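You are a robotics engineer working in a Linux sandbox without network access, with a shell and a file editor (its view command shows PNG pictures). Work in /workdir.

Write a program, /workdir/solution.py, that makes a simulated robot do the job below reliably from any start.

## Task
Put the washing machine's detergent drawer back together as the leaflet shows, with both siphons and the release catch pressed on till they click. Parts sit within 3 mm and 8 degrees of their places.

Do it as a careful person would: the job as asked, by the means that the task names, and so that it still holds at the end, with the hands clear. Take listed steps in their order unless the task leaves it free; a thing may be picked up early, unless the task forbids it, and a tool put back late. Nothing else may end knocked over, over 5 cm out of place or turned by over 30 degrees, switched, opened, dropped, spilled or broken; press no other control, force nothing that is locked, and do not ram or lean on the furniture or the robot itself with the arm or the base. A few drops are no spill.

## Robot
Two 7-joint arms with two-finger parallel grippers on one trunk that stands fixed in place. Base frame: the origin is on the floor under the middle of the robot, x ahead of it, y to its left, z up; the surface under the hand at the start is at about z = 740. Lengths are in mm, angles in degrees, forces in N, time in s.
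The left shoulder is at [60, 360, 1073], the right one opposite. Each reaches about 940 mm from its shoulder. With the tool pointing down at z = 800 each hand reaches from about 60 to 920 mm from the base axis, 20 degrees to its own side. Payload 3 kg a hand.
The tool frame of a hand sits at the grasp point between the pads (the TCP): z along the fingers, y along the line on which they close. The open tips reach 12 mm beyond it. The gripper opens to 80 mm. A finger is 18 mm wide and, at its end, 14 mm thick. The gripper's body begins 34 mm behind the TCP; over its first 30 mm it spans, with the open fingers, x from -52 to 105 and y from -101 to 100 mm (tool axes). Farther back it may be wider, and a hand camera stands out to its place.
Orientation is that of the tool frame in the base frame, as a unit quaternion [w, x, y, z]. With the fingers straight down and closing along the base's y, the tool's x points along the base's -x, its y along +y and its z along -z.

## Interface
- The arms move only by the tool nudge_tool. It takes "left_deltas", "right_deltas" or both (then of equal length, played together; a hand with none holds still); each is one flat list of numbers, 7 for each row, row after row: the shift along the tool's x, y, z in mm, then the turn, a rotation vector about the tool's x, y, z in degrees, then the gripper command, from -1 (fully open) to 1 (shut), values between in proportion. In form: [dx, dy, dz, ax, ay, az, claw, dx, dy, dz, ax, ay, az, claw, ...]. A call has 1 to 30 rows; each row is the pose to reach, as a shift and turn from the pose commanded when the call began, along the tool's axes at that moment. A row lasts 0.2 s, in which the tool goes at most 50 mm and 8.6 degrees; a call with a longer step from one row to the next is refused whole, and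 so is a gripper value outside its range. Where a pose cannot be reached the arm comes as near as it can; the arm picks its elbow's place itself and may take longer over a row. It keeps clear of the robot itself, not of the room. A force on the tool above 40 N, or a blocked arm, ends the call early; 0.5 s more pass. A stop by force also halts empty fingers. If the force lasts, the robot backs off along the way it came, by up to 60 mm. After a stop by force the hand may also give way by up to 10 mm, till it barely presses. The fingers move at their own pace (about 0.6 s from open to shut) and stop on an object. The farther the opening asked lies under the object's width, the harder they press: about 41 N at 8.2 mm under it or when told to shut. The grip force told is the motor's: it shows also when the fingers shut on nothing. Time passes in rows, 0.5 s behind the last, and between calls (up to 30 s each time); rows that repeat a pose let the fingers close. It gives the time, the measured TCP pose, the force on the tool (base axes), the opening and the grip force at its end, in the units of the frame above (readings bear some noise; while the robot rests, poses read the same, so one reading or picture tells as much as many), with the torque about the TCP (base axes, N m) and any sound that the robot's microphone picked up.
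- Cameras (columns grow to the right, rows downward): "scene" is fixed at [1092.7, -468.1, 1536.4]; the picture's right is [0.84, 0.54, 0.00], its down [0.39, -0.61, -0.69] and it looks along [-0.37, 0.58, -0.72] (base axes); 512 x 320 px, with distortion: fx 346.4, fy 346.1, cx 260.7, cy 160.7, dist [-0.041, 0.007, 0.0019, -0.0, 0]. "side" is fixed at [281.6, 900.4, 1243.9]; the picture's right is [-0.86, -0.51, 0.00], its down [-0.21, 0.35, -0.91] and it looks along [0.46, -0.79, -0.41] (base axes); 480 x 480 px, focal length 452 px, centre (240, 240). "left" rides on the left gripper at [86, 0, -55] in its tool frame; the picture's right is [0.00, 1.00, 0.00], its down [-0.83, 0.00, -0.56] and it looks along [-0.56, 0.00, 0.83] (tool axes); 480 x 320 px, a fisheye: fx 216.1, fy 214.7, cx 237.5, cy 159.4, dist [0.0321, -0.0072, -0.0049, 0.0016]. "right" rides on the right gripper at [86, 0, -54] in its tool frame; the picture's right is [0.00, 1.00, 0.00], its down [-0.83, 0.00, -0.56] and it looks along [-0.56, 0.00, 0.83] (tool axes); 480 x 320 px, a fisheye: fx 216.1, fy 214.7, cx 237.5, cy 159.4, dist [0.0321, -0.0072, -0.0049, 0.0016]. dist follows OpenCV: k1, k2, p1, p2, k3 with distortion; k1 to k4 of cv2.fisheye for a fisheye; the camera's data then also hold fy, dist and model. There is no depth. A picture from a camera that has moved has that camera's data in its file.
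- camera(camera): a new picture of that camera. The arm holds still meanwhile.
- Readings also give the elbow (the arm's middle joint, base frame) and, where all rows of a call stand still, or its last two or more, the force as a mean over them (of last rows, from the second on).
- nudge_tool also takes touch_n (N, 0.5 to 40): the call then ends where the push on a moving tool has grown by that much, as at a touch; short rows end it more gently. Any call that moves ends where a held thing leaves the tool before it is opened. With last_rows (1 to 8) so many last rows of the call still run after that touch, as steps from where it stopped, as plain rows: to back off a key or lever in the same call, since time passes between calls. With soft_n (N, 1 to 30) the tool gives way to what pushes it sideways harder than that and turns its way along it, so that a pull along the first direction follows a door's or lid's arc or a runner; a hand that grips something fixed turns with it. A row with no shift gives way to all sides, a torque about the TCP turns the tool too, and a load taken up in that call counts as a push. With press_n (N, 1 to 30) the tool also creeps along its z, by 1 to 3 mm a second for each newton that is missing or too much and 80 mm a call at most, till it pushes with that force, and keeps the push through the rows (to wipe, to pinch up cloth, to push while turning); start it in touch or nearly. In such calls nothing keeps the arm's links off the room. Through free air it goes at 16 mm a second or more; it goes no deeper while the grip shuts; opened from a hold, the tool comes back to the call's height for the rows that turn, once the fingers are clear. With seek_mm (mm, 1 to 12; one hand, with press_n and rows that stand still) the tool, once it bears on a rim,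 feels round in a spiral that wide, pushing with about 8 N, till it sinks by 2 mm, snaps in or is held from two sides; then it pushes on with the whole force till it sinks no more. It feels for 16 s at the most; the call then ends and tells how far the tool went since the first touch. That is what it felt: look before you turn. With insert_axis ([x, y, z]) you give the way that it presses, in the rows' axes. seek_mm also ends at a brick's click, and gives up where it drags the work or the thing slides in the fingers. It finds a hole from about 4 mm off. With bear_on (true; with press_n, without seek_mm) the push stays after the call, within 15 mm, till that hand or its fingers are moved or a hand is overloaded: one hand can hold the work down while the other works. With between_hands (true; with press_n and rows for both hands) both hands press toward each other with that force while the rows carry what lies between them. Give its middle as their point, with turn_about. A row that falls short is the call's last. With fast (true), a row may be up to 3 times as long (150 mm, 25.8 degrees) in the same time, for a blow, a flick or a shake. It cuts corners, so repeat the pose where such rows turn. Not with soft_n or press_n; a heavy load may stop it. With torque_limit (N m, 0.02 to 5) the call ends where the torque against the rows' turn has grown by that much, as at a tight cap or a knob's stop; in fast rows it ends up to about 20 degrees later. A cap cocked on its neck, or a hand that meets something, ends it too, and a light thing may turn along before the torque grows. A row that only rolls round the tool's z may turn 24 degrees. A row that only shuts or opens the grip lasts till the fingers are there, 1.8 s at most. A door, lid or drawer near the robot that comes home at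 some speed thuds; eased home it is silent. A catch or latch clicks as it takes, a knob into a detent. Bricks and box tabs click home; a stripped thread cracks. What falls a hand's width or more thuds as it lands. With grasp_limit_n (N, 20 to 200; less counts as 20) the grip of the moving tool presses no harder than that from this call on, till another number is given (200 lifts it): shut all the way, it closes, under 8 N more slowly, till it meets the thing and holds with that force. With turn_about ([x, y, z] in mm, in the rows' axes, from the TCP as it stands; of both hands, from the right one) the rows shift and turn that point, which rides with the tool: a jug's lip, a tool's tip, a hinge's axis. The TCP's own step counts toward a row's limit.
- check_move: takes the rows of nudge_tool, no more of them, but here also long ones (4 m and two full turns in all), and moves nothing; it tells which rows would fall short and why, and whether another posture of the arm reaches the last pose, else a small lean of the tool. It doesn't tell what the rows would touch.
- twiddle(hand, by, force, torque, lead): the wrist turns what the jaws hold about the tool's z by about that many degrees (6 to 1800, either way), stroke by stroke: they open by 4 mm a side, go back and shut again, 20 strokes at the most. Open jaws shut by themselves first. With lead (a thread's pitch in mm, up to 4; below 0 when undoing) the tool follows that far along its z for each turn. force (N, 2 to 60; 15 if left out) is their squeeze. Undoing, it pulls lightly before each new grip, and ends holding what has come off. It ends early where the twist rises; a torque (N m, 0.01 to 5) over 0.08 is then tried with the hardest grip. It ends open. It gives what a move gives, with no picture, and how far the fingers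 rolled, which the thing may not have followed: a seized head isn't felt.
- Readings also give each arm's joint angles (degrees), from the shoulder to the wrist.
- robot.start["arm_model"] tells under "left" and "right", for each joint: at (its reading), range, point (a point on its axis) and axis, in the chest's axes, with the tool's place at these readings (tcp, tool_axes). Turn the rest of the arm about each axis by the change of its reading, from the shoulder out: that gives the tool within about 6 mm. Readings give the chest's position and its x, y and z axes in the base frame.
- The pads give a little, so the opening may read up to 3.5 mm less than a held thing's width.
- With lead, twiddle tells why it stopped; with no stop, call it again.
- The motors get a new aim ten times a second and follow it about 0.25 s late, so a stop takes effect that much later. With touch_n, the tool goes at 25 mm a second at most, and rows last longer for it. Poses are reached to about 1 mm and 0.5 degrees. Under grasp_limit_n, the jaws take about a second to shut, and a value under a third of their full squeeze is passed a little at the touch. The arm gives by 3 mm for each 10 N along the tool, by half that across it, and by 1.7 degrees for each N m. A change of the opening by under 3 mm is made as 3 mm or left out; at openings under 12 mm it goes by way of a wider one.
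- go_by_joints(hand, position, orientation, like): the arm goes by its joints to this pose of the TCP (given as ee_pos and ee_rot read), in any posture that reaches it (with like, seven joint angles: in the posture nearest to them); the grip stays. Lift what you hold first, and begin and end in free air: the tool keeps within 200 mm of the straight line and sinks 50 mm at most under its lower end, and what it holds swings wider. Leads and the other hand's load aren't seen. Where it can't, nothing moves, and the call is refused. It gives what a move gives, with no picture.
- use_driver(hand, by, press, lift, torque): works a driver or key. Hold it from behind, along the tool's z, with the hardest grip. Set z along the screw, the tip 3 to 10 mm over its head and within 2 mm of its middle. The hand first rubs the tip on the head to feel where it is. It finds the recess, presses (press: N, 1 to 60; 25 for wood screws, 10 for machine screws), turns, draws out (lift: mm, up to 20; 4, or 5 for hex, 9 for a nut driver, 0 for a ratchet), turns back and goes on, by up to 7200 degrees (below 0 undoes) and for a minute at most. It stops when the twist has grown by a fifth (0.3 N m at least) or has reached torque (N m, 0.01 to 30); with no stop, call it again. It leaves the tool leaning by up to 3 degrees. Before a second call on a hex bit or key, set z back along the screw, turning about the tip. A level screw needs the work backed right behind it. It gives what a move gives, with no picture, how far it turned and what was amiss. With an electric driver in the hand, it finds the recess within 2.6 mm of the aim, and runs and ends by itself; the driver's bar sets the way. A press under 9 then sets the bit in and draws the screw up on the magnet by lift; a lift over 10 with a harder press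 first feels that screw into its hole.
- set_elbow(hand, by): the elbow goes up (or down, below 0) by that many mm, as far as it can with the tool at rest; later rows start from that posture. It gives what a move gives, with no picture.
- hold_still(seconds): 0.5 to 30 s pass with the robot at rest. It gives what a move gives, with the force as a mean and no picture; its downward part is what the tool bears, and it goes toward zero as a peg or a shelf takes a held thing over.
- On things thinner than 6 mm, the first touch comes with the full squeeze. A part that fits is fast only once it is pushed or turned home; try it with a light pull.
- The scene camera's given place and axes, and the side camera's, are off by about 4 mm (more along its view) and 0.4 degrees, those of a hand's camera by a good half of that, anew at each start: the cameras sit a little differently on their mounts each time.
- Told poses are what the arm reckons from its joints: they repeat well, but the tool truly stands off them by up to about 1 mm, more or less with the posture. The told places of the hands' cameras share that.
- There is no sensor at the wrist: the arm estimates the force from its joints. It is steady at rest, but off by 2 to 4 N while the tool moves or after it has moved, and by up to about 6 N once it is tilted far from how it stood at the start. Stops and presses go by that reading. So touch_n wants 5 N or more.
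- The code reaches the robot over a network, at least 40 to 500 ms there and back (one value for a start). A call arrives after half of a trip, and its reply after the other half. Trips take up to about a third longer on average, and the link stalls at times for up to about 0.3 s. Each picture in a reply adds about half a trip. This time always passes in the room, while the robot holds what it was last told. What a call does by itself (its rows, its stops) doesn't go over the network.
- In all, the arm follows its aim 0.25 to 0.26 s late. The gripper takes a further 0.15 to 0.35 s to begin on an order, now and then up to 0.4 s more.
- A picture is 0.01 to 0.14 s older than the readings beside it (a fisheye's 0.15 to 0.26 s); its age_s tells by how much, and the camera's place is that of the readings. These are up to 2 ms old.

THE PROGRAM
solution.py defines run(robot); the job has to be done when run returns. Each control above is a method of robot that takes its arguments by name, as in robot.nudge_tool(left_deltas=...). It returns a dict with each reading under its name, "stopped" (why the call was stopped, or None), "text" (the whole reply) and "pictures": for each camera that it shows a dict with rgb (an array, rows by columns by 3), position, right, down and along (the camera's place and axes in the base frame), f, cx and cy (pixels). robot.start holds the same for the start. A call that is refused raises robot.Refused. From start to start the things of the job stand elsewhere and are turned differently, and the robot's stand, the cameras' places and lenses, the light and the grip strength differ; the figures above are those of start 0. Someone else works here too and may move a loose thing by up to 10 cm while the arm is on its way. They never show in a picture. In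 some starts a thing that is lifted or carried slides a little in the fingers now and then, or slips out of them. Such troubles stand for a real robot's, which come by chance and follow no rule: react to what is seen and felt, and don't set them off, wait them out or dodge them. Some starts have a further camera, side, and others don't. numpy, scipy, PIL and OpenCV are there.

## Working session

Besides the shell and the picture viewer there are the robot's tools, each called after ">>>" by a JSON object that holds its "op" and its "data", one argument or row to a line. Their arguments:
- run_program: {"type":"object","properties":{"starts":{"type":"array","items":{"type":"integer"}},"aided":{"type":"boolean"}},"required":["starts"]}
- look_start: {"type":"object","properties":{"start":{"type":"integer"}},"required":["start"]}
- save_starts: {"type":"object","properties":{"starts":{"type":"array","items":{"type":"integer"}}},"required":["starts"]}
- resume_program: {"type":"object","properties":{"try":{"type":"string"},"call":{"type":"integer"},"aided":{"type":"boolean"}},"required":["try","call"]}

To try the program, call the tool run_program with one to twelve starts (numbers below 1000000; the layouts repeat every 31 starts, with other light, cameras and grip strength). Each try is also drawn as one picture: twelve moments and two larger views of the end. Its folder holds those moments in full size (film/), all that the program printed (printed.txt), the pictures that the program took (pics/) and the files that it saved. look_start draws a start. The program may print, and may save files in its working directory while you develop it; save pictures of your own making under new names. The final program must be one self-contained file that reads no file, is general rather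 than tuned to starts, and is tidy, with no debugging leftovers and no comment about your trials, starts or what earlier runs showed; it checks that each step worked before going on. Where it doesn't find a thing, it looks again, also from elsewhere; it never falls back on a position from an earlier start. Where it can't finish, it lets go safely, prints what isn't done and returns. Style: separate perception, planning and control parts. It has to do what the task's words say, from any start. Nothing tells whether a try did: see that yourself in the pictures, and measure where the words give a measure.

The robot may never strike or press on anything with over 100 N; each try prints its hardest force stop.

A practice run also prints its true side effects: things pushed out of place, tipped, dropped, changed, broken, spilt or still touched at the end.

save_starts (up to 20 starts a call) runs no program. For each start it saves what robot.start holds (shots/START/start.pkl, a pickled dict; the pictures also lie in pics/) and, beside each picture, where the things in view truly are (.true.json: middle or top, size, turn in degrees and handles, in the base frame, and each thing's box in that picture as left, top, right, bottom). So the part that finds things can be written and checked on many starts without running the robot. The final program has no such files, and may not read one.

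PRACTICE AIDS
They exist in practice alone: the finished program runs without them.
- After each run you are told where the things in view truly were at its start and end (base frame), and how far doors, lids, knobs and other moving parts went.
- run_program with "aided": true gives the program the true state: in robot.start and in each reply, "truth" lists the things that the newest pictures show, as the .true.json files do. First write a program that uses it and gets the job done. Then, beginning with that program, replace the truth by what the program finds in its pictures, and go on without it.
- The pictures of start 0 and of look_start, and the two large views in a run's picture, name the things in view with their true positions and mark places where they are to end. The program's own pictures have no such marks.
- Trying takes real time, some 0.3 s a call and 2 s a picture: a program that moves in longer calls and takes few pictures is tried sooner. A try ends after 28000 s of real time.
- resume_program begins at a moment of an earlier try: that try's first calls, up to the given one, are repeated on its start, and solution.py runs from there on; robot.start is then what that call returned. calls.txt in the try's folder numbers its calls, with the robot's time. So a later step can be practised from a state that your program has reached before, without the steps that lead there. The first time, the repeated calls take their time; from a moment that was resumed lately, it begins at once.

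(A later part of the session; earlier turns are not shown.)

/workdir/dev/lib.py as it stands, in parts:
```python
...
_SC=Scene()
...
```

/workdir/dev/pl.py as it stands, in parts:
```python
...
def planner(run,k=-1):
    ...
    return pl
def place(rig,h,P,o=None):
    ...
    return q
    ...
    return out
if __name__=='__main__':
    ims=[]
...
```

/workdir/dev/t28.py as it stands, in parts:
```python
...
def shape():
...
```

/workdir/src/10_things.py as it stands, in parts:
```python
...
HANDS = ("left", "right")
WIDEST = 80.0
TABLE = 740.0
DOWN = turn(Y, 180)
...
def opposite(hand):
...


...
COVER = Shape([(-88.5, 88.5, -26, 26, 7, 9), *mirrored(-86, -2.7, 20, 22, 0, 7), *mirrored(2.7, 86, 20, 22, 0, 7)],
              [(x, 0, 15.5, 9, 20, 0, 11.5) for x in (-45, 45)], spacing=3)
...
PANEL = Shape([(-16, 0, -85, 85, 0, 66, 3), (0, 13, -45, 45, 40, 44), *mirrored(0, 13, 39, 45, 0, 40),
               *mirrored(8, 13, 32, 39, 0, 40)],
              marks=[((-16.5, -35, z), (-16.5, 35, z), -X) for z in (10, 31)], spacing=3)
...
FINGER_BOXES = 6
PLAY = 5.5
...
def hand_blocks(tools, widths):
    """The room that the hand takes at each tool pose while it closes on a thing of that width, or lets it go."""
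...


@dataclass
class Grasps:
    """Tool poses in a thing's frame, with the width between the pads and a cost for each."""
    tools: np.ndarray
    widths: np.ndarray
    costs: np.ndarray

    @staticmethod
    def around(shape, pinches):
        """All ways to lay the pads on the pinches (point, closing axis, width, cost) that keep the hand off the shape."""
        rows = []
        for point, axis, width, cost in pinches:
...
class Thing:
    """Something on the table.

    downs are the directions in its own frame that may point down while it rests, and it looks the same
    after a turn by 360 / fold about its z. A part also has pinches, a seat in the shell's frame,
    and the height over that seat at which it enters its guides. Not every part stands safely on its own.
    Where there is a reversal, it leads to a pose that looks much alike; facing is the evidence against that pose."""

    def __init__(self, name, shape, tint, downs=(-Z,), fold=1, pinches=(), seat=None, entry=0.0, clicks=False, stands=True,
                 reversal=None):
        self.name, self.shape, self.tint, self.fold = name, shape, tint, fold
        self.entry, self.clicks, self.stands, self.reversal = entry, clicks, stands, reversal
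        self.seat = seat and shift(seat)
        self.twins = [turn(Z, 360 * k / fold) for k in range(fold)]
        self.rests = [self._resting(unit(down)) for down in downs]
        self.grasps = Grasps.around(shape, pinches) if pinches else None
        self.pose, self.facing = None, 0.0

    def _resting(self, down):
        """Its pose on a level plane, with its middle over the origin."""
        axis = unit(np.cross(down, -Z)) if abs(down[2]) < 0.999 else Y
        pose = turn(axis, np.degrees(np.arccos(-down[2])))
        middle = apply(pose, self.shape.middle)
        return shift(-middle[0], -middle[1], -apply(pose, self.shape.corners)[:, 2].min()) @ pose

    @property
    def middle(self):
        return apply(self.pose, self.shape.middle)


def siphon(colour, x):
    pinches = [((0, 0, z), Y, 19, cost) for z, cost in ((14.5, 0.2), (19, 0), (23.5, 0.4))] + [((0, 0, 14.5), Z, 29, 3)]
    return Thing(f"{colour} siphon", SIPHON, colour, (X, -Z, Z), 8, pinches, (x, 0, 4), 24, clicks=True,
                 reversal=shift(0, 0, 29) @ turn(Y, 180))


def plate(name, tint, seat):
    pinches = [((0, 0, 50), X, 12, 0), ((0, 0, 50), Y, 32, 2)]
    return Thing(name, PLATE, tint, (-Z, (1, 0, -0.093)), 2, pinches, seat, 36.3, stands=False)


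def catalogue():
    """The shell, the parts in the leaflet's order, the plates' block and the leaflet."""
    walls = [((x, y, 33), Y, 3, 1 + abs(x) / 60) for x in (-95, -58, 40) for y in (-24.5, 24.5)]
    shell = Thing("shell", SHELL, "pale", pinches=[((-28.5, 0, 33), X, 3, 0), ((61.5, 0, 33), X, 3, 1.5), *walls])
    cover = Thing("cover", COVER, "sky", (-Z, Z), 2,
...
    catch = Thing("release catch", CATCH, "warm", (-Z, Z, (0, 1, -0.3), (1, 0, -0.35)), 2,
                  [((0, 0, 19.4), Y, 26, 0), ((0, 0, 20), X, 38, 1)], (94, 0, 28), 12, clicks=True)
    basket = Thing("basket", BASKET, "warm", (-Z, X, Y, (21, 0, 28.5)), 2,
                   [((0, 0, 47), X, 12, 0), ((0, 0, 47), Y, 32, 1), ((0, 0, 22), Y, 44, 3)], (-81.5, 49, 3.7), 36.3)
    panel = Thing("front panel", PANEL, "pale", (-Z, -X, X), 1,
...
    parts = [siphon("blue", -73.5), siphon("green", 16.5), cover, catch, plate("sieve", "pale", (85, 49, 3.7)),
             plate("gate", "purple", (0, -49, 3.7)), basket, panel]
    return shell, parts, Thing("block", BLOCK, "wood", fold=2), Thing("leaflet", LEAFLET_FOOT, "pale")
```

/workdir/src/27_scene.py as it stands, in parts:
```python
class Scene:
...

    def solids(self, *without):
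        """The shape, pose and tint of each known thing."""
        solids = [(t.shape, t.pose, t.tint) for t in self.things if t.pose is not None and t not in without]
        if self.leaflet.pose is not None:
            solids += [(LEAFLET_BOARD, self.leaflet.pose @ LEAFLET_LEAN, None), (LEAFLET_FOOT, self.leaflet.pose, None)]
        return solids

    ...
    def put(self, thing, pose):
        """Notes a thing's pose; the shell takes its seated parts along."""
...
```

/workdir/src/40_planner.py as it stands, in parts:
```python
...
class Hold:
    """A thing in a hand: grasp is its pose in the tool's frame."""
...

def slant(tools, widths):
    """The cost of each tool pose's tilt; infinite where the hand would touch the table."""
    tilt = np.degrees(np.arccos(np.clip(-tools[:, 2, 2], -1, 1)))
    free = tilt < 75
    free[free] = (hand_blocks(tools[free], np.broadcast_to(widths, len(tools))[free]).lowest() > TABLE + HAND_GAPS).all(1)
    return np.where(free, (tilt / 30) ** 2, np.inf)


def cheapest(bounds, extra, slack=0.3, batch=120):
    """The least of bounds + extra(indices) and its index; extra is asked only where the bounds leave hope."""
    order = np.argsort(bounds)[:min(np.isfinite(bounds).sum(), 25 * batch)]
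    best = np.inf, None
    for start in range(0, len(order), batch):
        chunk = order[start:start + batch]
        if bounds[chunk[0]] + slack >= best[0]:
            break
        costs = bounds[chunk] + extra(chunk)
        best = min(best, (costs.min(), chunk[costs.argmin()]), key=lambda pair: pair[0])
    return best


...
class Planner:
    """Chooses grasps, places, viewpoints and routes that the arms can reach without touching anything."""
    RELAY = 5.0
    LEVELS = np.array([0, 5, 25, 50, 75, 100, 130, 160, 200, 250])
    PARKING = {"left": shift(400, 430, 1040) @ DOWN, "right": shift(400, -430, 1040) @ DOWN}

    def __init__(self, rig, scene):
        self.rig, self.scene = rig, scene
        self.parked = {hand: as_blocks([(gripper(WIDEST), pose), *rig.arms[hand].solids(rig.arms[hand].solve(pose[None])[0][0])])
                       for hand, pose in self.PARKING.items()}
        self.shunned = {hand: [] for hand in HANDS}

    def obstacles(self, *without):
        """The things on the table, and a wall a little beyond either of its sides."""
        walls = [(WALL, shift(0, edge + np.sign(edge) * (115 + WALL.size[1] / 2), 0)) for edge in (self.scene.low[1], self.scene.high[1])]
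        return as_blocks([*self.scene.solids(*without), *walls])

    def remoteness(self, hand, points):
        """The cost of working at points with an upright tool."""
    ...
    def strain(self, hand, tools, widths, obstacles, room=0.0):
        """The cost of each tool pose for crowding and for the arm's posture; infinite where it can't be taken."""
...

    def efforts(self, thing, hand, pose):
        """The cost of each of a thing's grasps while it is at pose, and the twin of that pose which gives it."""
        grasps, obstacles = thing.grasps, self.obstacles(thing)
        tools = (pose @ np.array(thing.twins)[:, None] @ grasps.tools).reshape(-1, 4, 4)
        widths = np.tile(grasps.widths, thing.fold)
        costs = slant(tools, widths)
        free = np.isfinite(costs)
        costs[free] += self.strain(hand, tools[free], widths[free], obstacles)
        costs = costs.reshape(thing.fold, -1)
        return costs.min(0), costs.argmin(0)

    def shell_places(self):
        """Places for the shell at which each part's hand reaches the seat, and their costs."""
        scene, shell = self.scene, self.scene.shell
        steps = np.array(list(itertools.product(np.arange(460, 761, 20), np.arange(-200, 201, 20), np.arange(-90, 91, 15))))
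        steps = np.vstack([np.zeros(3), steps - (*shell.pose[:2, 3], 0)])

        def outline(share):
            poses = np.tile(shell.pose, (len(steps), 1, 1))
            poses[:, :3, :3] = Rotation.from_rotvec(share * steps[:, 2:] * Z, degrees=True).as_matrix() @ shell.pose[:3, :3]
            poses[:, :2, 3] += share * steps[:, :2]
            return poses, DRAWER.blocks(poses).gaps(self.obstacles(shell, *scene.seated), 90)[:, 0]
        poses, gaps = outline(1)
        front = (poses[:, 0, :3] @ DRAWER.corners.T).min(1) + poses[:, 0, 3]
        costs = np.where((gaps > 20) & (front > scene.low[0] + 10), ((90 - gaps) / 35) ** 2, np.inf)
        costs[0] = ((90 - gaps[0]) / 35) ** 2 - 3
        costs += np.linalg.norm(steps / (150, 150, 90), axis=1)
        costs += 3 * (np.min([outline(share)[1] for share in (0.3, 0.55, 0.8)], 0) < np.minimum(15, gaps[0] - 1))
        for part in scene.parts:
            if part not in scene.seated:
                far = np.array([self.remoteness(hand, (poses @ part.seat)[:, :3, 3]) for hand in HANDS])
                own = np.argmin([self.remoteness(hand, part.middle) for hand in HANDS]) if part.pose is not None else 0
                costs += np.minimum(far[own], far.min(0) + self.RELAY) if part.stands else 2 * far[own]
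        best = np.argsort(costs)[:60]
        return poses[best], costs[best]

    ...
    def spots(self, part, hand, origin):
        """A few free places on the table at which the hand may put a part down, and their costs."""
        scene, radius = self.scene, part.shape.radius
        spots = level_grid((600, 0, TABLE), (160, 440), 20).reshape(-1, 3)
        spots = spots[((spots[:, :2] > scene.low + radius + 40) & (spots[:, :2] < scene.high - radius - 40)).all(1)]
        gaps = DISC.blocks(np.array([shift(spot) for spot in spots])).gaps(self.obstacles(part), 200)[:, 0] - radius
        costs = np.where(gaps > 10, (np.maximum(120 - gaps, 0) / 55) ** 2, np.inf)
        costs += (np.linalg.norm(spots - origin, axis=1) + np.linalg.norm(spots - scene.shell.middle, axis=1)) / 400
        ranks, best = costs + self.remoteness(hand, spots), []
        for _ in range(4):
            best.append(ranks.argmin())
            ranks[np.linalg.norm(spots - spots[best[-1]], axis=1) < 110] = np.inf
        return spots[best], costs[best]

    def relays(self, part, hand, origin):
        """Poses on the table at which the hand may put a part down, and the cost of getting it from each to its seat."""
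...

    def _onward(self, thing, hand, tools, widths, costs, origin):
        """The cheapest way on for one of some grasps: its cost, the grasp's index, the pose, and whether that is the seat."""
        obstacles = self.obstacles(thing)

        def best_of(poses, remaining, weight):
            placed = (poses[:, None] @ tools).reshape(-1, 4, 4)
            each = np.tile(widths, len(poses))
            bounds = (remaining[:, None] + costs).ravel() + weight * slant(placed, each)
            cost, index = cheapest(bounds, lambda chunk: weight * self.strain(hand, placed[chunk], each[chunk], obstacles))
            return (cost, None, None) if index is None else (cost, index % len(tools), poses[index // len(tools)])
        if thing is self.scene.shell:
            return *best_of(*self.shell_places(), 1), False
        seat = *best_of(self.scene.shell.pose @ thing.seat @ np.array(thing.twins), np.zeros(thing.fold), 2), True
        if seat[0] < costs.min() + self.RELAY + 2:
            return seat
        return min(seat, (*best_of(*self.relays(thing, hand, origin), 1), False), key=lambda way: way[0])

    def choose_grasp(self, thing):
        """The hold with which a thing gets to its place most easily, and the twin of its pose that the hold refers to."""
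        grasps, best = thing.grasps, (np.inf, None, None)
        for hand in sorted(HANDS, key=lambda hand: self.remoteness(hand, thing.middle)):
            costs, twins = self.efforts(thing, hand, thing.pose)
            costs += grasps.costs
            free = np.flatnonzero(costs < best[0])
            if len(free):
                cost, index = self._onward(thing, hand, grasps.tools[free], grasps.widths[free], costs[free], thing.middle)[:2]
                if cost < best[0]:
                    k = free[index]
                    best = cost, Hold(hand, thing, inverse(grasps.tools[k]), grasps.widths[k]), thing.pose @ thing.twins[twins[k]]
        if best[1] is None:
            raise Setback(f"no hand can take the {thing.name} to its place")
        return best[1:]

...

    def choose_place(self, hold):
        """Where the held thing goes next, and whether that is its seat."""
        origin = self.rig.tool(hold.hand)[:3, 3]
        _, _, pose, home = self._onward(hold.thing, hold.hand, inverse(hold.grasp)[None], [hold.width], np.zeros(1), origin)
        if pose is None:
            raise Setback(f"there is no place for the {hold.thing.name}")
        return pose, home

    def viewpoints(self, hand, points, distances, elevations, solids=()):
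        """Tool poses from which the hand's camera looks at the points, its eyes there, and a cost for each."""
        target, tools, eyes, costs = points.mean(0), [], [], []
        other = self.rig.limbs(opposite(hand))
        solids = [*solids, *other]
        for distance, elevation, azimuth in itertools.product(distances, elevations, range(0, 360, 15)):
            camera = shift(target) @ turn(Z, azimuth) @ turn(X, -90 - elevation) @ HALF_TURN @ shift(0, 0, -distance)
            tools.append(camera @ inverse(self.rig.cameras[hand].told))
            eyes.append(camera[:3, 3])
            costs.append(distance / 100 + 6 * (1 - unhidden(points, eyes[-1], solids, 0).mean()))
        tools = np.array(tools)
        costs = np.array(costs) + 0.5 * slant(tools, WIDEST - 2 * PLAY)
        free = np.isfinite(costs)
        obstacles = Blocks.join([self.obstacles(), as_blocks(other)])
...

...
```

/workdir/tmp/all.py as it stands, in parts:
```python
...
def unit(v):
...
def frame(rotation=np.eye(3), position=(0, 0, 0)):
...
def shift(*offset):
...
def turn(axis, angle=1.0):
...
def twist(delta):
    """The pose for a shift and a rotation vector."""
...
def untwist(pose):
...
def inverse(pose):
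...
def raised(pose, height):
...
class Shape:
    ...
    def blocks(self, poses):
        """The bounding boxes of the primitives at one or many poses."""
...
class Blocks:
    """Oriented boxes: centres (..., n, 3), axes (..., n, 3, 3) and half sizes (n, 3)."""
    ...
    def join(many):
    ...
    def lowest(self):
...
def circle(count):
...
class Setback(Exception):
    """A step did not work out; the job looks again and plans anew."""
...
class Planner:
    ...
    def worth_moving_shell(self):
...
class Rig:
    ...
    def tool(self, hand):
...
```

```bash
cd /workdir && python - <<'E'
p='src/10_things.py'; s=open(p).read()
s=s.replace('''for z, cost in ((14.5, 0.2), (19, 0), (23.5, 0.4))] + [((0, 0, 14.5), Z, 29, 3)]''','''for z, cost in ((5.5, 2), (14.5, 0.2), (19, 0), (23.5, 0.4))]
    pinches.append(((0, 0, 14.5), Z, 29, 3))''')
s=s.replace('''    pinches = [((0, 0, 50), X, 12, 0), ((0, 0, 50), Y, 32, 2)]
''','''    pinches = [((0, 0, 50), X, 12, 0), ((0, 0, 50), Y, 32, 2), ((0, 0, 53.5), Y, 32, 2.5), ((0, 0, 28.5), Z, 57, 6)]
    pinches += [((0, 0, z), Y, 45, 4) for z in (6, 21, 36)]
    pinches += [((0, y, z), X, 4, 4) for y in (-17, 0, 17) for z in (6, 30)]
''')
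s=s.replace('''    cover = Thing("cover", COVER, "sky", (-Z, Z), 2,
                  [((45, 0, 16), axis, 31, 0) for axis in circle(8)[:4]] + [((0, 0, 8), Y, 52, 3)], (-28.5, 0, 33.8), 6.2)''',
'''    cups = [((45, 0, 16), axis, 31, 0) for axis in circle(8)[:4]]
    cover = Thing("cover", COVER, "sky", (-Z, Z), 2, [*cups, *(((x, 0, 8), Y, 52, 3 + x / 30) for x in (0, 40, 75))],
                  (-28.5, 0, 33.8), 6.2)''')
s=s.replace('''[((0, 0, 19.4), Y, 26, 0), ((0, 0, 20), X, 38, 1)], (94, 0, 28)''','''[((0, 0, 19.4), Y, 26, 0), ((0, 0, 20), X, 38, 1), ((0, 0, 16.5), Y, 26, 1), ((0, 0, 16.5), X, 38, 2),
                   ((0, 0, 4), Y, 16, 2), ((0, 0, 4), X, 26, 2), ((0, 0, 11), Z, 22, 3)], (94, 0, 28)''')
s=s.replace('''((0, 0, 22), Y, 44, 3)], (-81.5''','''((0, 0, 22), Y, 44, 3), ((25, 0, 17), Y, 44, 4),
                    ((0, 0, 17), X, 69, 5), ((0, 0, 27.5), Z, 55, 5), ((33.25, 0, 28), X, 2.5, 4),
                    ((17, 20.75, 28), Y, 2.5, 4), ((17, -20.75, 28), Y, 2.5, 4)], (-81.5''')
s=s.replace('''    panel = Thing("front panel", PANEL, "pale", (-Z, -X, X), 1,
                  [((-8, y, 55), X, 16, abs(y) / 20) for y in (-60, -30, 0, 30, 60)], (-133.7, 0, 1), 39)''','''    faces = [((-8, y, 55), X, 16, abs(y) / 20) for y in (-60, -30, 0, 30, 60)]
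    ribs = [((10, y, z), Y, 13, 4) for y in (-38.5, 38.5) for z in (14, 28)]
    edges = [((-8, y, 33), Z, 66, 4 + abs(y) / 20) for y in (-60, 0, 60)]
    panel = Thing("front panel", PANEL, "pale", (-Z, -X, X), 1, [*faces, *ribs, *edges], (-133.7, 0, 1), 39)''')
open(p,'w').write(s)

p='src/40_planner.py'; s=open(p).read()
a=s.index('    def efforts('); b=s.index('    def shell_places(')
s=s[:a]+'''    def efforts(self, thing, hand, pose, skew=np.eye(4)):
        """The cost of each of a thing's grasps while it is at pose, and the twin of that pose which gives it.

        The hand comes from above; skew is how it stands off the grasp, in its own frame."""
        grasps, obstacles = thing.grasps, self.obstacles(thing)
        tools = (pose @ np.array(thing.twins)[:, None] @ grasps.tools @ skew).reshape(-1, 4, 4)
        widths = np.tile(span(grasps.widths, skew), thing.fold)
        costs = np.where(widths <= WIDEST - 2 * PLAY, slant(tools, widths), np.inf)
        for height in (0, 10, 22):
            free = np.flatnonzero(np.isfinite(costs))
            gaps = hand_blocks(raised(tools[free], height), widths[free]).gaps(thing.shape.blocks(pose), 2)
            costs[free[gaps.min(1) < 0.5]] = np.inf
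        free = np.isfinite(costs)
        costs[free] += self.strain(hand, tools[free], widths[free], obstacles)
        costs = costs.reshape(thing.fold, -1)
        return costs.min(0), costs.argmin(0)

'''+s[b:]
s=s.replace('''def cheapest(''','''def span(width, skew):
    """How far apart the fingers have to be around a pinch of that width if they stand askew to it."""
    return (width + 20 * np.sqrt(1 - skew[1, 1] ** 2)) / skew[1, 1]


def cheapest(''')
a=s.index('    def choose_grasp('); b=s.index('    def choose_place(')
s=s[:a]+'''    def _best_grasp(self, thing, skews):
        grasps, best = thing.grasps, (np.inf, None)
        for hand in sorted(HANDS, key=lambda hand: self.remoteness(hand, thing.middle)):
            costs, twins = map(np.array, zip(*(self.efforts(thing, hand, thing.pose, skew) for skew in skews)))
            which, costs = costs.argmin(0), costs.min(0) + grasps.costs
            free = np.flatnonzero(costs < best[0])
            if len(free):
                cost, index = self._onward(thing, hand, grasps.tools[free], grasps.widths[free], costs[free], thing.middle)[:2]
                if cost < best[0]:
                    k = free[index]
                    best = cost, (Hold(hand, thing, inverse(grasps.tools[k]), grasps.widths[k]),
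                                  thing.pose @ thing.twins[twins[which[k], k]], skews[which[k]])
        return best[1]

    def choose_grasp(self, thing):
        """The hold with which a thing gets to its place most easily, the twin of its pose that the hold refers to,
        and the hand's skew. None if it can't be taken."""
        return next(filter(None, (self._best_grasp(thing, skews) for skews in self.SKEWS)), None)

    def blocker(self, thing):
        """A neighbour that can be taken, and without which the thing could be."""
        scene = self.scene
        loose = [other for other in (*scene.parts, scene.shell) if other not in (thing, *scene.seated) and other.pose is not None]
        for distance, other in sorted((np.linalg.norm(other.middle - thing.middle) - other.shape.radius, other) for other in loose):
            if distance < 180:
                pose = other.pose
                other.pose, self.ignored = pose, [other, *(scene.seated if other is scene.shell else ())]
                freed, self.ignored = self.choose_grasp(thing), []
                if freed and self.choose_grasp(other):
                    return other
        raise Setback(f"no hand can take the {thing.name} to its place")

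    def opening(self, hold, tool, skew):
        """The widest opening of up to 14 mm a side with which the fingers get around the thing."""
        widths = np.minimum(span(hold.width, skew) + np.array([17, 10, 5, 0]), WIDEST - 2 * PLAY)
        gaps = hand_blocks(np.array([tool] * len(widths)), widths).gaps(self.obstacles())[:, :FINGER_BOXES]
        return widths[((gaps > 3).all(1) | (widths == widths[-1])).argmax()] + 2 * PLAY

'''+s[b:]
s=s.replace("                pose = other.pose\n                other.pose, self.ignored = pose, [other,","                self.ignored = [other,")
s=s.replace('''        self.shunned = {hand: [] for hand in HANDS}
''','''        self.shunned, self.ignored = {hand: [] for hand in HANDS}, []
''')
s=s.replace("self.scene.solids(*without), *walls","self.scene.solids(*without, *self.ignored), *walls")
s=s.replace('''    PARKING = {''','''    # Where no grasp is free, the hand may stand off one: its fingers turn the part as they close.
    SKEWS = ([np.eye(4)],
             [twist((x, 0, 0, lean, 0, slew)) for x, lean, slew in ((4, 0, 0), (-4, 0, 0), (0, 12, 0), (0, -12, 0), (0, 0, 12), (0, 0, -12))],
             [twist((x, 0, 0, lean, 0, slew)) for x in (-4, 0, 4) for lean, slew in ((22, 0), (-22, 0), (0, 24), (0, -24))])
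    PARKING = {''')
# aside
s=s.replace('''        ranks, best = costs + self.remoteness(hand, spots), []''','''        if part is not scene.due and scene.due.pose is not None:
            costs += (np.maximum(250 + radius - np.linalg.norm(spots - scene.due.middle, axis=1), 0) / 40) ** 2
        ranks, best = costs + self.remoteness(hand, spots), []''')
s=s.replace('''        seat = *best_of(self.scene.shell.pose @ thing.seat''','''        if thing is not self.scene.due:
            return *best_of(*self.relays(thing, hand, origin), 1), False
        seat = *best_of(self.scene.shell.pose @ thing.seat''')
open(p,'w').write(s)

p='src/27_scene.py'; s=open(p).read()
s=s.replace('''    def solids(self, *without):''','''    @property
    def due(self):
        """The part whose turn it is."""
        return next((part for part in self.parts if part not in self.seated), None)

    def solids(self, *without):''')
open(p,'w').write(s)
E
cat > dev/mc.py <<'E'
"""offline: can each part be brought home from each of its rests?"""
exec(open('/workdir/dev/pl.py').read().split("if __name__")[0])
def tilt(P): return np.degrees(np.arccos(np.clip(-P[2,2],-1,1)))
def restof(th): 
    d=[max((r@t)[2,:3]@th.pose[2,:3] for t in th.twins) for r in th.rests]; return int(np.argmax(d))
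def solve(pl,part,n=6):
    sc=pl.scene; out=[]
    for k in range(n):
        for h in HANDS: place(pl.rig,h,Planner.PARKING[h],80)
        th=part; c=pl.choose_grasp(th)
        if c is None:
            try: th=pl.blocker(part)
            except Setback: return False,out+['STUCK']
            c=pl.choose_grasp(th); out.append('['+th.name+']')
        hold,th.pose,skew=c; G=th.pose@inverse(hold.grasp); place(pl.rig,hold.hand,G,hold.width)
        try: pose,home=pl.choose_place(hold)
        except Setback: return False,out+['NOPLACE']
        r=restof(th); sc.put(th,pose); S=pose@inverse(hold.grasp)
        out.append(f'r{r}{hold.hand[0].upper()}w{hold.width:.0f}:{tilt(G):.0f}/{tilt(S):.0f}'+('' if np.allclose(skew,np.eye(4)) else f'skew{untwist(skew)[[0,3,5]].round()}'))
        if home: return True,out
    return False,out+['LOOP']
def fresh(run,part):
    pl=planner(run,1); sc=pl.scene; part=sc.parts[part]
    for p in sc.parts[:sc.parts.index(part)]: sc.seated[p]=p.seat
    sc.put(sc.shell,sc.shell.pose); return pl,part
if __name__=='__main__':
    rng=np.random.default_rng(int(sys.argv[1])); runs=[f'014_start{i}' for i in (62,63,65,66,67,69,72)]
    for k in map(int,sys.argv[2].split(',')):
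        for r in range(len(_SC.parts[k].rests)):
            for i in range(int(sys.argv[3])):
                pl,part=fresh(rng.choice(runs),k); m=part.middle
                if r==0 and not part.stands: continue
                while True:
                    part.pose=shift(*(m[:2]+rng.normal(0,60,2)),TABLE)@turn(Z,rng.uniform(0,360))@part.rests[r]
                    if part.shape.blocks(part.pose[None]).gaps(pl.obstacles(part)).min()>0: break
                t=time.time(); p=part.middle[:2].round(); ok,out=solve(pl,part); print(part.name,r,p,'ok' if ok else 'FAIL',*out,f'{time.time()-t:.0f}s',flush=True)
E
(python dev/mc.py 1 0,2,3 3 > tmp/o1 2>&1 & python dev/mc.py 1 4,6,7 3 > tmp/o2 2>&1; wait); cat tmp/o1 tmp/o2
```

```text
blue siphon 0 [743. 468.] ok r0Lw19:0/0 r0Lw19:30/60 r1Lw19:0/0 8s
blue siphon 0 [748. 475.] ok r0Lw19:0/0 r0Lw19:30/60 r1Lw19:0/0 9s
blue siphon 0 [664. 189.] ok r0Rw19:30/60 r1Lw19:0/0 6s
Traceback (most recent call last):
  File "/workdir/dev/mc.py", line 36, in <module>
    t=time.time(); p=part.middle[:2].round(); ok,out=solve(pl,part); print(part.name,r,p,'ok' if ok else 'FAIL',*out,f'{time.time()-t:.0f}s',flush=True)
                                                     ~~~~~^^^^^^^^^
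  File "/workdir/dev/mc.py", line 10, in solve
    th=part; c=pl.choose_grasp(th)
               ~~~~~~~~~~~~~~~^^^^
  File "/workdir/tmp/all.py", line 1236, in choose_grasp
    return next(filter(None, (self._best_grasp(thing, skews) for skews in self.SKEWS)), None)
  File "/workdir/tmp/all.py", line 1236, in <genexpr>
    return next(filter(None, (self._best_grasp(thing, skews) for skews in self.SKEWS)), None)
                              ~~~~~~~~~~~~~~~~^^^^^^^^^^^^^^
  File "/workdir/tmp/all.py", line 1226, in _best_grasp
    cost, index = self._onward(thing, hand, grasps.tools[free], grasps.widths[free], costs[free], thing.middle)[:2]
                  ~~~~~~~~~~~~^^^^^^^^^^^^^^^^^^^^^^^^^^^^^^^^^^^^^^^^^^^^^^^^^^^^^^^^^^^^^^^^^^^^^^^^^^^^^^^^^
  File "/workdir/tmp/all.py", line 1214, in _onward
    seat = *best_of(self.scene.shell.pose @ thing.seat @ np.array(thing.twins), np.zeros(thing.fold), 2), True
                    ~~~~~~~~~~~~~~~~~~~~~~^~~~~~~~~~~~
ValueError: matmul: Input operand 0 does not have enough dimensions (has 0, gufunc core with signature (n?,k),(k,m?)->(n?,m?) requires 1)
sieve 1 [ 723. -422.] FAIL STUCK 7s
sieve 1 [ 541. -457.] FAIL STUCK 5s
sieve 1 [ 789. -215.] FAIL STUCK 1s
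basket 0 [759.  28.] ok r0Lw12:0/0 1s
basket 0 [ 562. -382.] ok r0Rw12:0/0 1s
basket 0 [563. -52.] ok r0Lw12:0/0 1s
basket 1 [ 670. -184.] ok r1Lw32:40/50 r0Lw12:0/0 6s
basket 1 [ 666. -474.] ok r1Rw32:50/40 r0Rw12:0/0 5s
basket 1 [ 612. -332.] ok r1Rw32:50/40 r0Rw12:0/0 6s
Traceback (most recent call last):
  File "/workdir/dev/mc.py", line 36, in <module>
    t=time.time(); p=part.middle[:2].round(); ok,out=solve(pl,part); print(part.name,r,p,'ok' if ok else 'FAIL',*out,f'{time.time()-t:.0f}s',flush=True)
                                                     ~~~~~^^^^^^^^^
  File "/workdir/dev/mc.py", line 10, in solve
    th=part; c=pl.choose_grasp(th)
               ~~~~~~~~~~~~~~~^^^^
  File "/workdir/tmp/all.py", line 1236, in choose_grasp
    return next(filter(None, (self._best_grasp(thing, skews) for skews in self.SKEWS)), None)
  File "/workdir/tmp/all.py", line 1236, in <genexpr>
    return next(filter(None, (self._best_grasp(thing, skews) for skews in self.SKEWS)), None)
                              ~~~~~~~~~~~~~~~~^^^^^^^^^^^^^^
  File "/workdir/tmp/all.py", line 1226, in _best_grasp
    cost, index = self._onward(thing, hand, grasps.tools[free], grasps.widths[free], costs[free], thing.middle)[:2]
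                  ~~~~~~~~~~~~^^^^^^^^^^^^^^^^^^^^^^^^^^^^^^^^^^^^^^^^^^^^^^^^^^^^^^^^^^^^^^^^^^^^^^^^^^^^^^^^^
  File "/workdir/tmp/all.py", line 1214, in _onward
    seat = *best_of(self.scene.shell.pose @ thing.seat @ np.array(thing.twins), np.zeros(thing.fold), 2), True
                    ~~~~~~~~~~~~~~~~~~~~~~^~~~~~~~~~~~
ValueError: matmul: Input operand 0 does not have enough dimensions (has 0, gufunc core with signature (n?,k),(k,m?)->(n?,m?) requires 1)
```

```bash
cd /workdir && python - <<'E'
p='src/10_things.py'; s=open(p).read()
s=s.replace('''((0, 0, 53.5), Y, 32, 2.5), ((0, 0, 28.5), Z, 57, 6)]
    pinches += [((0, 0, z), Y, 45, 4) for z in (6, 21, 36)]''','''((-3.8, 0, 53), Y, 32, 2.5), ((0, 0, 28.5), Z, 57, 6)]
    pinches += [((-1.5, 0, z), Y, 45, 4) for z in (21, 36)]''')
open(p,'w').write(s)
p='dev/mc.py'; s=open(p).read()
s=s.replace("pl=planner(run,1); sc=pl.scene;","pl=next(pl for pl in (planner(run,k) for k in range(1,9)) if all(t.pose is not None for t in pl.scene.things) and not pl.scene.hold and not pl.worth_moving_shell()); sc=pl.scene; sc.seated={};")
s=s.replace("(62,63,65,66,67,69,72)","(62,63,65,66,67,69,72,70,71,73)")
open(p,'w').write(s)
E
(python dev/mc.py 1 0,2,3 3 > tmp/o1 2>&1 & python dev/mc.py 1 4,6,7 3 > tmp/o2 2>&1; wait); cat tmp/o1 tmp/o2
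```

```text
blue siphon 0 [875. 108.] ok r0Lw19:30/30 r0Rw19:30/60 r1Lw19:0/0 11s
blue siphon 0 [846. 152.] ok r0Lw19:10/10 r0Lw19:30/60 r1Lw19:0/0 10s
blue siphon 0 [695. 277.] ok r0Lw19:10/10 r0Lw19:30/60 r1Lw19:0/0 10s
blue siphon 1 [858.  44.] ok r1Lw19:30/30 1s
blue siphon 1 [678. 174.] ok r1Lw19:0/0 1s
blue siphon 1 [646. 433.] ok r1Lw19:0/0 1s
blue siphon 2 [759.  47.] ok r2Lw19:10/10 r2Lw19:60/30 r0Rw19:30/60 r1Lw19:0/0 17s
blue siphon 2 [686. 273.] ok r2Lw19:0/0 r2Lw19:60/30 r0Rw19:30/60 r1Lw19:0/0 16s
blue siphon 2 [865.  58.] ok r2Lw19:30/30 r2Rw19:60/30 r0Lw19:30/60 r1Lw19:0/0 16s
cover 0 [808. 416.] ok r0Lw31:0/0 0s
cover 0 [822. 235.] ok r0Lw31:0/0 0s
cover 0 [736. 410.] ok r0Lw31:0/0 0s
cover 1 [784. 427.] FAIL STUCK 4s
cover 1 [742. 380.] FAIL STUCK 9s
cover 1 [821. 342.] FAIL STUCK 5s
release catch 0 [ 754. -247.] ok r0Rw26:10/10 0s
release catch 0 [ 827. -135.] ok r0Rw26:10/10 1s
release catch 0 [ 853. -107.] ok r0Rw26:20/20 1s
release catch 1 [ 923. -269.] FAIL STUCK 12s
release catch 1 [ 786. -134.] FAIL STUCK 31s
release catch 1 [570. -91.] FAIL STUCK 19s
release catch 2 [ 800. -181.] ok r2Rw38:7/7 r2Rw38:23/50 r0Rw26:0/0 9s
release catch 2 [ 711. -165.] ok r2Rw38:3/3 r2Rw38:33/40 r0Rw26:0/0 9s
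release catch 2 [ 774. -272.] ok [sieve] r0Rw32:40/45 r2Rw26:17/17skew[-4.  0.  0.] r2Rw38:33/40 r0Rw26:0/0 24s
release catch 3 [ 830. -143.] ok r3Rw26:31/40skew[  0. -12.   0.] r0Rw26:0/0 5s
release catch 3 [ 830. -263.] ok r3Rw26:1/1 r3Rw26:51/20 7s
release catch 3 [ 600. -135.] ok r3Rw26:51/20 4s
sieve 1 [ 797. -377.] FAIL STUCK 7s
sieve 1 [ 619. -339.] FAIL STUCK 7s
sieve 1 [ 819. -203.] FAIL STUCK 8s
basket 0 [ 849. -139.] ok r0Rw32:10/10 r0Rw12:0/0 5s
basket 0 [ 786. -573.] ok r0Rw12:0/0 1s
basket 0 [ 653. -219.] ok r0Rw12:0/0 1s
basket 1 [ 639. -515.] ok r1Rw55:60/30 r2Rw12:50/40 4s
basket 1 [ 566. -128.] ok r1Rw32:50/40 r0Rw12:0/0 6s
basket 1 [ 836. -524.] ok r1Rw55:40/50 r2Rw12:50/40 4s
basket 2 [636. -86.] ok r2Lw12:30/60 5s
basket 2 [ 586. -510.] ok r2Rw12:50/40 0s
basket 2 [ 738. -206.] ok r2Rw12:20/70 r0Rw12:0/0 6s
basket 3 [ 738. -440.] ok r3Rw44:24/30 r1Rw32:50/40 r0Rw12:0/0 8s
basket 3 [ 718. -144.] ok r3Rw44:24/30 r1Rw32:50/40 r0Rw12:0/0 11s
basket 3 [ 742. -124.] ok r3Rw44:14/40 r1Rw32:50/40 r0Rw12:0/0 11s
front panel 0 [824. 267.] ok r0Lw16:0/0 0s
front panel 0 [822.  62.] ok r0Lw16:10/10 0s
front panel 0 [650. 499.] ok r0Lw16:0/0 0s
front panel 1 [686. 358.] ok r1Lw13:0/0 r1Lw13:40/50 r0Lw16:0/0 6s
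front panel 1 [533. 296.] ok r1Lw13:40/50 r0Lw16:0/0 4s
front panel 1 [474. 529.] ok r1Lw13:0/0 r1Lw13:40/50 r0Lw16:0/0 5s
front panel 2 [679. 290.] FAIL STUCK 4s
front panel 2 [743. 184.] FAIL STUCK 4s
front panel 2 [779. 203.] FAIL STUCK 5s
```

```bash
cd /workdir && cat > dev/t33.py <<'E'
exec(open('/workdir/dev/mc.py').read().split("if __name__=='__main__':\n    rng")[0])
for k,r in ((4,1),(3,1)):
    pl,part=fresh('014_start62',k); g=part.grasps
    for r in range(len(part.rests)):
        P=shift(650,-350,TABLE)@part.rests[r]
        for tw in part.twins:
            s=slant(P@tw@g.tools,g.widths); ok=np.isfinite(s)
            print(part.name,r,{(float(w),float(c)):sorted(set(np.round(30*np.sqrt(s[ok&(g.widths==w)&(np.floor(g.costs)==c)])).astype(int).tolist())) for w,c in set(zip(g.widths[ok],np.floor(g.costs[ok])))})
    e=pl.efforts(part,'right',pl.scene.shell.pose@part.seat)[0]; ok=np.isfinite(e); print('seat',{float(w):sorted(set(np.round(np.degrees(np.arccos(-g.tools[ok&(g.widths==w),2,2]))).tolist())) for w in set(g.widths[ok])})
E
python dev/t33.py
```

```text
sieve 0 {(4.0, 4.0): [0, 10, 20, 30, 40, 50, 60], (45.0, 4.0): [0, 10, 20, 30, 40, 50, 60, 70], (12.0, 1.0): [0, 10, 20, 30, 40, 50, 60, 70], (12.0, 0.0): [0, 10, 20, 30, 40, 50, 60, 70], (4.0, 5.0): [50, 60], (32.0, 3.0): [0, 10, 20, 30, 40, 50, 60, 70], (45.0, 5.0): [0, 10, 20, 30, 40, 50, 60, 70], (32.0, 2.0): [0, 10, 20, 30, 40, 50, 70]}
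sieve 0 {(4.0, 4.0): [0, 10, 20, 30, 40, 50, 60], (45.0, 4.0): [0, 10, 20, 30, 40, 50, 60, 70], (12.0, 1.0): [0, 10, 20, 30, 40, 50, 60, 70], (12.0, 0.0): [0, 10, 20, 30, 40, 50, 60, 70], (4.0, 5.0): [50, 60], (32.0, 3.0): [0, 10, 20, 30, 40, 50, 60, 70], (45.0, 5.0): [0, 10, 20, 30, 40, 50, 60, 70], (32.0, 2.0): [0, 10, 20, 30, 40, 50, 70]}
sieve 1 {(32.0, 3.0): [5, 15, 25, 35, 45], (45.0, 4.0): [5], (45.0, 5.0): [5, 15], (32.0, 2.0): [5, 15, 25]}
sieve 1 {}
seat {32.0: [0.0, 10.0, 20.0], 12.0: [0.0, 10.0, 20.0, 30.0, 40.0, 50.0, 60.0, 70.0]}
release catch 0 {(38.0, 1.0): [0, 10, 20, 30, 40, 50], (26.0, 1.0): [0, 10, 20, 30, 40, 50], (38.0, 3.0): [0, 10, 20, 30, 40, 50], (26.0, 0.0): [0, 10, 20, 30, 40, 50], (38.0, 2.0): [0, 10, 20, 30, 40, 50], (26.0, 2.0): [0, 10, 20, 30, 40, 50]}
release catch 0 {(38.0, 1.0): [0, 10, 20, 30, 40, 50], (26.0, 1.0): [0, 10, 20, 30, 40, 50], (38.0, 3.0): [0, 10, 20, 30, 40, 50], (26.0, 0.0): [0, 10, 20, 30, 40, 50], (38.0, 2.0): [0, 10, 20, 30, 40, 50], (26.0, 2.0): [0, 10, 20, 30, 40, 50]}
release catch 1 {(26.0, 1.0): [0], (16.0, 3.0): [0, 10, 20, 30, 40, 50], (38.0, 3.0): [0, 10], (16.0, 2.0): [0, 10, 20, 30, 40, 50], (38.0, 2.0): [0], (26.0, 3.0): [0, 10, 20, 30, 40, 50], (26.0, 2.0): [0, 10, 20, 30, 40, 50]}
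release catch 1 {(26.0, 1.0): [0], (16.0, 3.0): [0, 10, 20, 30, 40, 50], (38.0, 3.0): [0, 10], (16.0, 2.0): [0, 10, 20, 30, 40, 50], (38.0, 2.0): [0], (26.0, 3.0): [0, 10, 20, 30, 40, 50], (26.0, 2.0): [0, 10, 20, 30, 40, 50]}
release catch 2 {(38.0, 1.0): [3, 7, 13, 17, 23, 27, 33, 37, 43, 47], (38.0, 3.0): [3, 7, 13, 17, 23, 27, 33, 37, 43, 47], (38.0, 2.0): [3, 7, 13, 17, 23, 27, 33, 37, 43, 47, 53], (26.0, 3.0): [17, 27, 37, 47], (26.0, 2.0): [17]}
release catch 2 {(38.0, 1.0): [3, 7, 13, 17, 23, 27, 33, 37, 43, 47], (38.0, 3.0): [3, 7, 13, 17, 23, 27, 33, 37, 43, 47], (38.0, 2.0): [3, 7, 13, 17, 23, 27, 33, 37, 43, 47, 53], (26.0, 3.0): [17, 27, 37, 47], (26.0, 2.0): [17]}
release catch 3 {(26.0, 1.0): [1, 9, 11, 19, 21, 29, 31, 39, 41, 49, 51], (16.0, 3.0): [19, 29, 39, 49], (22.0, 4.0): [19, 22, 28], (16.0, 2.0): [19], (26.0, 0.0): [1, 9, 11, 19, 21, 29, 31, 39, 41, 49, 51], (22.0, 3.0): [19, 22], (26.0, 2.0): [1, 9, 11, 19, 21, 29, 31, 39, 41, 49, 51]}
release catch 3 {(26.0, 1.0): [1, 9, 11, 19, 21, 29, 31, 39, 41, 49, 51], (16.0, 3.0): [19, 29, 39, 49], (22.0, 4.0): [19, 22, 28], (16.0, 2.0): [19], (26.0, 0.0): [1, 9, 11, 19, 21, 29, 31, 39, 41, 49, 51], (22.0, 3.0): [19, 22], (26.0, 2.0): [1, 9, 11, 19, 21, 29, 31, 39, 41, 49, 51]}
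seat {26.0: [0.0, 10.0, 20.0], 38.0: [0.0, 10.0]}
```

```bash
cd /workdir && python - <<'E'
p='src/10_things.py'; s=open(p).read()
s=s.replace('''((-3.8, 0, 53), Y, 32, 2.5), ''','''((-3.8, 0, 55), Y, 32, 2.5), ''')
open(p,'w').write(s)

p='src/40_planner.py'; s=open(p).read()
s='''@dataclass
class Way:
    """Where a thing goes next with one of some grasps: home to its seat, into a taker's hold, or else onto the table."""
    cost: float = np.inf
    index: int = None
    pose: np.ndarray = None
    home: bool = False
    taker: Hold = None


'''+s
a=s.index('    def _onward('); b=s.index('    def _best_grasp(')
s=s[:a]+'''    def _handover(self, part, hand, tools, widths, costs):
        """The cheapest way to pass a part in the air to the other hand, in a hold that gets it home."""
        other, grasps, obstacles = opposite(hand), part.grasps, self.obstacles(part)
        seated = 2 * self.efforts(part, other, self.scene.shell.pose @ part.seat)[0] + grasps.costs
        best = lowest(seated, 240 // part.fold)
        takes = (np.array(part.twins)[:, None] @ grasps.tools[best]).reshape(-1, 4, 4)
        best, mine = np.tile(best, part.fold), lowest(costs, 120)

        def passage(tool, width):
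            return Blocks.join([hand_blocks(tool @ shift(0, 0, -back), width) for back in (0, 15, 35)])
        taking = passage(takes, grasps.widths[best])
        gaps = np.array([taking.gaps(passage(tools[[k]], widths[k])[0], 12).min(1) for k in mine]).reshape(len(mine), -1)
        bounds = np.where(gaps > 2.5, costs[mine, None] + seated[best] + (12 - gaps) / 3, np.inf)
        bounds[taking.gaps(part.shape.blocks(np.eye(4)), 2).min(1) < 0.5 + 0 * bounds] = np.inf
        pairs = np.unravel_index(lowest(bounds.ravel(), 120), bounds.shape)
        way = Way()
        for k, j, bound in zip(mine[pairs[0]], pairs[1], bounds[pairs] + self.HANDOVER):
            if bound + 1 > way.cost:
                break
            left, right = (tools[k], takes[j])[::1 if hand == "left" else -1]
            ahead, across = unit(left[:3, 2] + right[:3, 2]), unit(right[:3, 2] - left[:3, 2])
            poses = self.MEETINGS @ inverse(frame(np.c_[np.cross(across, ahead), across, ahead], (left + right)[:3, 3] / 2))
            totals = bound + self.strain(hand, poses @ tools[k], widths[k], obstacles, room=30)
            totals += self.strain(other, poses @ takes[j], grasps.widths[best[j]], obstacles, room=30)
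            if totals.min() < way.cost:
                way = Way(totals.min(), k, poses[totals.argmin()], taker=Hold(other, part, inverse(takes[j]), grasps.widths[best[j]]))
        return way

    def _onward(self, thing, hand, tools, widths, costs, origin):
        """The cheapest way on for a thing that the hand holds with one of some grasps."""
        obstacles = self.obstacles(thing)

        def best_of(poses, remaining, weight=1, home=False):
            placed = (poses[:, None] @ tools).reshape(-1, 4, 4)
            each = np.tile(widths, len(poses))
            bounds = (remaining[:, None] + costs).ravel() + weight * slant(placed, each)
            cost, index = cheapest(bounds, lambda chunk: weight * self.strain(hand, placed[chunk], each[chunk], obstacles))
            return Way() if index is None else Way(cost, index % len(tools), poses[index // len(tools)], home)
        if thing is self.scene.shell:
            return best_of(*self.shell_places())
        if thing is not self.scene.due:
            return best_of(*self.relays(thing, hand, origin))
        ways = [best_of(self.scene.shell.pose @ thing.seat @ np.array(thing.twins), np.zeros(thing.fold), 2, True)]
        if ways[0].cost > costs.min() + self.RELAY + 2:
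            ways.append(best_of(*self.relays(thing, hand, origin)))
        if min(way.cost for way in ways) > costs.min() + self.HANDOVER + 2:
            ways.append(self._handover(thing, hand, tools, widths, costs))
        return min(ways, key=lambda way: way.cost)

'''+s[b:]
s=s.replace('''                cost, index = self._onward(thing, hand, grasps.tools[free], grasps.widths[free], costs[free], thing.middle)[:2]
                if cost < best[0]:
                    k = free[index]
                    best = cost, (Hold(hand, thing, inverse(grasps.tools[k]), grasps.widths[k]),
                                  thing.pose @ thing.twins[twins[which[k], k]], skews[which[k]])''','''                way = self._onward(thing, hand, grasps.tools[free], grasps.widths[free], costs[free], thing.middle)
                if way.cost < best[0]:
                    k = free[way.index]
                    best = way.cost, (Hold(hand, thing, inverse(grasps.tools[k]), grasps.widths[k]),
                                      thing.pose @ thing.twins[twins[which[k], k]], skews[which[k]])''')
a=s.index('    def choose_place('); b=s.index('    def viewpoints(')
s=s[:a]+'''    def choose_way(self, hold):
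        origin = self.rig.tool(hold.hand)[:3, 3]
        way = self._onward(hold.thing, hold.hand, inverse(hold.grasp)[None], np.array([hold.width]), np.zeros(1), origin)
        if way.pose is None:
            raise Setback(f"there is no place for the {hold.thing.name}")
        return way

'''+s[b:]
s=s.replace('''def cheapest(''','''def lowest(costs, count):
    """The indices of the lowest finite costs."""
    return np.argsort(costs)[:min(count, np.isfinite(costs).sum())]


def cheapest(''')
s=s.replace("order = np.argsort(bounds)[:min(np.isfinite(bounds).sum(), 25 * batch)]","order = lowest(bounds, 25 * batch)")
s=s.replace('''    RELAY = 5.0
''','''    RELAY, HANDOVER = 5.0, 20.0
    MEETINGS = np.array([shift(560, 0, 950) @ turn(Z, yaw) @ turn(X, roll) @ turn(Y, -pitch) @ DOWN
                         for yaw, roll, pitch in itertools.product((-30, 0, 30), (-20, 0, 20), (0, 30, 60))])
''')
s=s.replace("        bounds[taking.gaps(part.shape.blocks(np.eye(4)), 2).min(1) < 0.5 + 0 * bounds] = np.inf\n","        bounds[:, taking.gaps(part.shape.blocks(np.eye(4)), 2).min(1) < 0.5] = np.inf\n")
open(p,'w').write(s)
p='dev/mc.py'; s=open(p).read()
s=s.replace('''        try: pose,home=pl.choose_place(hold)
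''','''        try:
            way=pl.choose_way(hold)
            if way.taker:
                out.append(f'r{restof(th)}{hold.hand[0].upper()}w{hold.width:.0f}:{tilt(G):.0f}>{tilt(way.pose@inverse(hold.grasp)):.0f}'); hold=way.taker; G=way.pose@inverse(hold.grasp); way=pl.choose_way(hold)
            pose,home=way.pose,way.home
''').replace("for r in range(len(_SC.parts[k].rests)):","for r in range(len(_SC.parts[k].rests)) if len(sys.argv)<5 else map(int,sys.argv[4].split(',')):")
open(p,'w').write(s)
E
(python dev/mc.py 1 2,3 4 1 > tmp/o1 2>&1 & python dev/mc.py 1 4,5 4 1 > tmp/o2 2>&1;  python dev/mc.py 1 7 4 2 >> tmp/o2 2>&1; wait); cat tmp/o1 tmp/o2
```

```text
Traceback (most recent call last):
  File "/workdir/dev/mc.py", line 2, in <module>
    exec(open('/workdir/dev/pl.py').read().split("if __name__")[0])
    ~~~~^^^^^^^^^^^^^^^^^^^^^^^^^^^^^^^^^^^^^^^^^^^^^^^^^^^^^^^^^^^
  File "<string>", line 1, in <module>
  File "<string>", line 6, in <module>
  File "/workdir/tmp/all.py", line 1028, in <module>
    class Way:
  File "/workdir/tmp/all.py", line 1034, in Way
    taker: Hold = None
           ^^^^
NameError: name 'Hold' is not defined
Traceback (most recent call last):
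  File "/workdir/dev/mc.py", line 2, in <module>
    exec(open('/workdir/dev/pl.py').read().split("if __name__")[0])
    ~~~~^^^^^^^^^^^^^^^^^^^^^^^^^^^^^^^^^^^^^^^^^^^^^^^^^^^^^^^^^^^
  File "<string>", line 1, in <module>
  File "<string>", line 6, in <module>
  File "/workdir/tmp/all.py", line 1028, in <module>
    class Way:
  File "/workdir/tmp/all.py", line 1034, in Way
    taker: Hold = None
           ^^^^
NameError: name 'Hold' is not defined
Traceback (most recent call last):
  File "/workdir/dev/mc.py", line 2, in <module>
    exec(open('/workdir/dev/pl.py').read().split("if __name__")[0])
    ~~~~^^^^^^^^^^^^^^^^^^^^^^^^^^^^^^^^^^^^^^^^^^^^^^^^^^^^^^^^^^^
  File "<string>", line 1, in <module>
  File "<string>", line 6, in <module>
  File "/workdir/tmp/all.py", line 1028, in <module>
    class Way:
  File "/workdir/tmp/all.py", line 1034, in Way
    taker: Hold = None
           ^^^^
NameError: name 'Hold' is not defined
```

```bash
cd /workdir && python - <<'E'
p='src/40_planner.py'; s=open(p).read()
a=s.index('taker: Hold = None\n')+len('taker: Hold = None\n\n\n')
way,s=s[:a],s[a:]
s=s.replace('def slant(',way+'def slant(',1)
open(p,'w').write(s)
E
head -30 src/40_planner.py; (python dev/mc.py 1 2,3 4 1 > tmp/o1 2>&1 & python dev/mc.py 1 4,5 4 1 > tmp/o2 2>&1;  python dev/mc.py 1 7 4 2 >> tmp/o2 2>&1; wait); cat tmp/o1 tmp/o2
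```

```text
@dataclass
class Hold:
    """A thing in a hand: grasp is its pose in the tool's frame."""
    hand: str
    thing: Thing
    grasp: np.ndarray
    width: float


@dataclass
class Way:
    """Where a thing goes next with one of some grasps: home to its seat, into a taker's hold, or else onto the table."""
    cost: float = np.inf
    index: int = None
    pose: np.ndarray = None
    home: bool = False
    taker: Hold = None


def slant(tools, widths):
    """The cost of each tool pose's tilt; infinite where the hand would touch the table."""
    tilt = np.degrees(np.arccos(np.clip(-tools[:, 2, 2], -1, 1)))
    free = tilt < 75
    free[free] = (hand_blocks(tools[free], np.broadcast_to(widths, len(tools))[free]).lowest() > TABLE + HAND_GAPS).all(1)
    return np.where(free, (tilt / 30) ** 2, np.inf)


def span(width, skew):
    """How far apart the fingers have to be around a pinch of that width if they stand askew to it."""
    return (width + 20 * np.sqrt(1 - skew[1, 1] ** 2)) / skew[1, 1]
cover 1 [758. 253.] ok r1Lw52:0>110 r1Rw31:70/0 9s
cover 1 [785. 434.] ok r1Lw52:0>70 r1Rw31:110/0 9s
cover 1 [849. 309.] ok r1Lw52:10>105 r1Rw31:65/0 9s
cover 1 [741. 189.] ok r1Lw52:0>110 r1Rw31:70/0 9s
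release catch 1 [ 760. -163.] ok r1Rw16:0>110 r1Lw26:70/0 14s
release catch 1 [781. -73.] ok r1Rw26:0>110 r1Lw26:70/0 14s
release catch 1 [ 545. -191.] ok r1Rw26:20>60 r1Lw26:100/0 15s
release catch 1 [ 851. -168.] ok r1Rw26:20>60 r1Lw26:100/0 9s
sieve 1 [ 904. -270.] ok [gate] r0Rw32:40/45 r1Rw45:25>75 r1Lw32:35/0skew[4. 0. 0.] 14s
sieve 1 [ 680. -406.] ok r1Rw45:15>70 r1Lw12:30/0 12s
sieve 1 [ 744. -219.] ok r1Rw45:5>65 r1Lw32:25/0 4s
sieve 1 [ 770. -354.] ok r1Rw45:15>70 r1Lw12:30/0 13s
gate 1 [ 832. -188.] ok r1Rw32:15/15 r1Rw32:25/60 9s
gate 1 [ 729. -230.] ok r1Rw32:5/5 r1Lw32:25/60 6s
gate 1 [ 719. -333.] ok r1Rw32:5/5 r1Rw32:25/60 9s
gate 1 [ 776. -410.] ok r1Rw32:5/5 r1Rw32:25/60 5s
front panel 2 [627. 409.] ok r2Lw66:0>25 r2Rw16:65/10 16s
front panel 2 [593. 338.] ok r2Lw66:10>65 r2Rw16:25/0 18s
front panel 2 [714. 472.] ok r2Lw66:20>68 r2Rw16:28/20 16s
front panel 2 [610. 345.] ok r2Lw66:0>25 r2Rw16:65/10 20s
```

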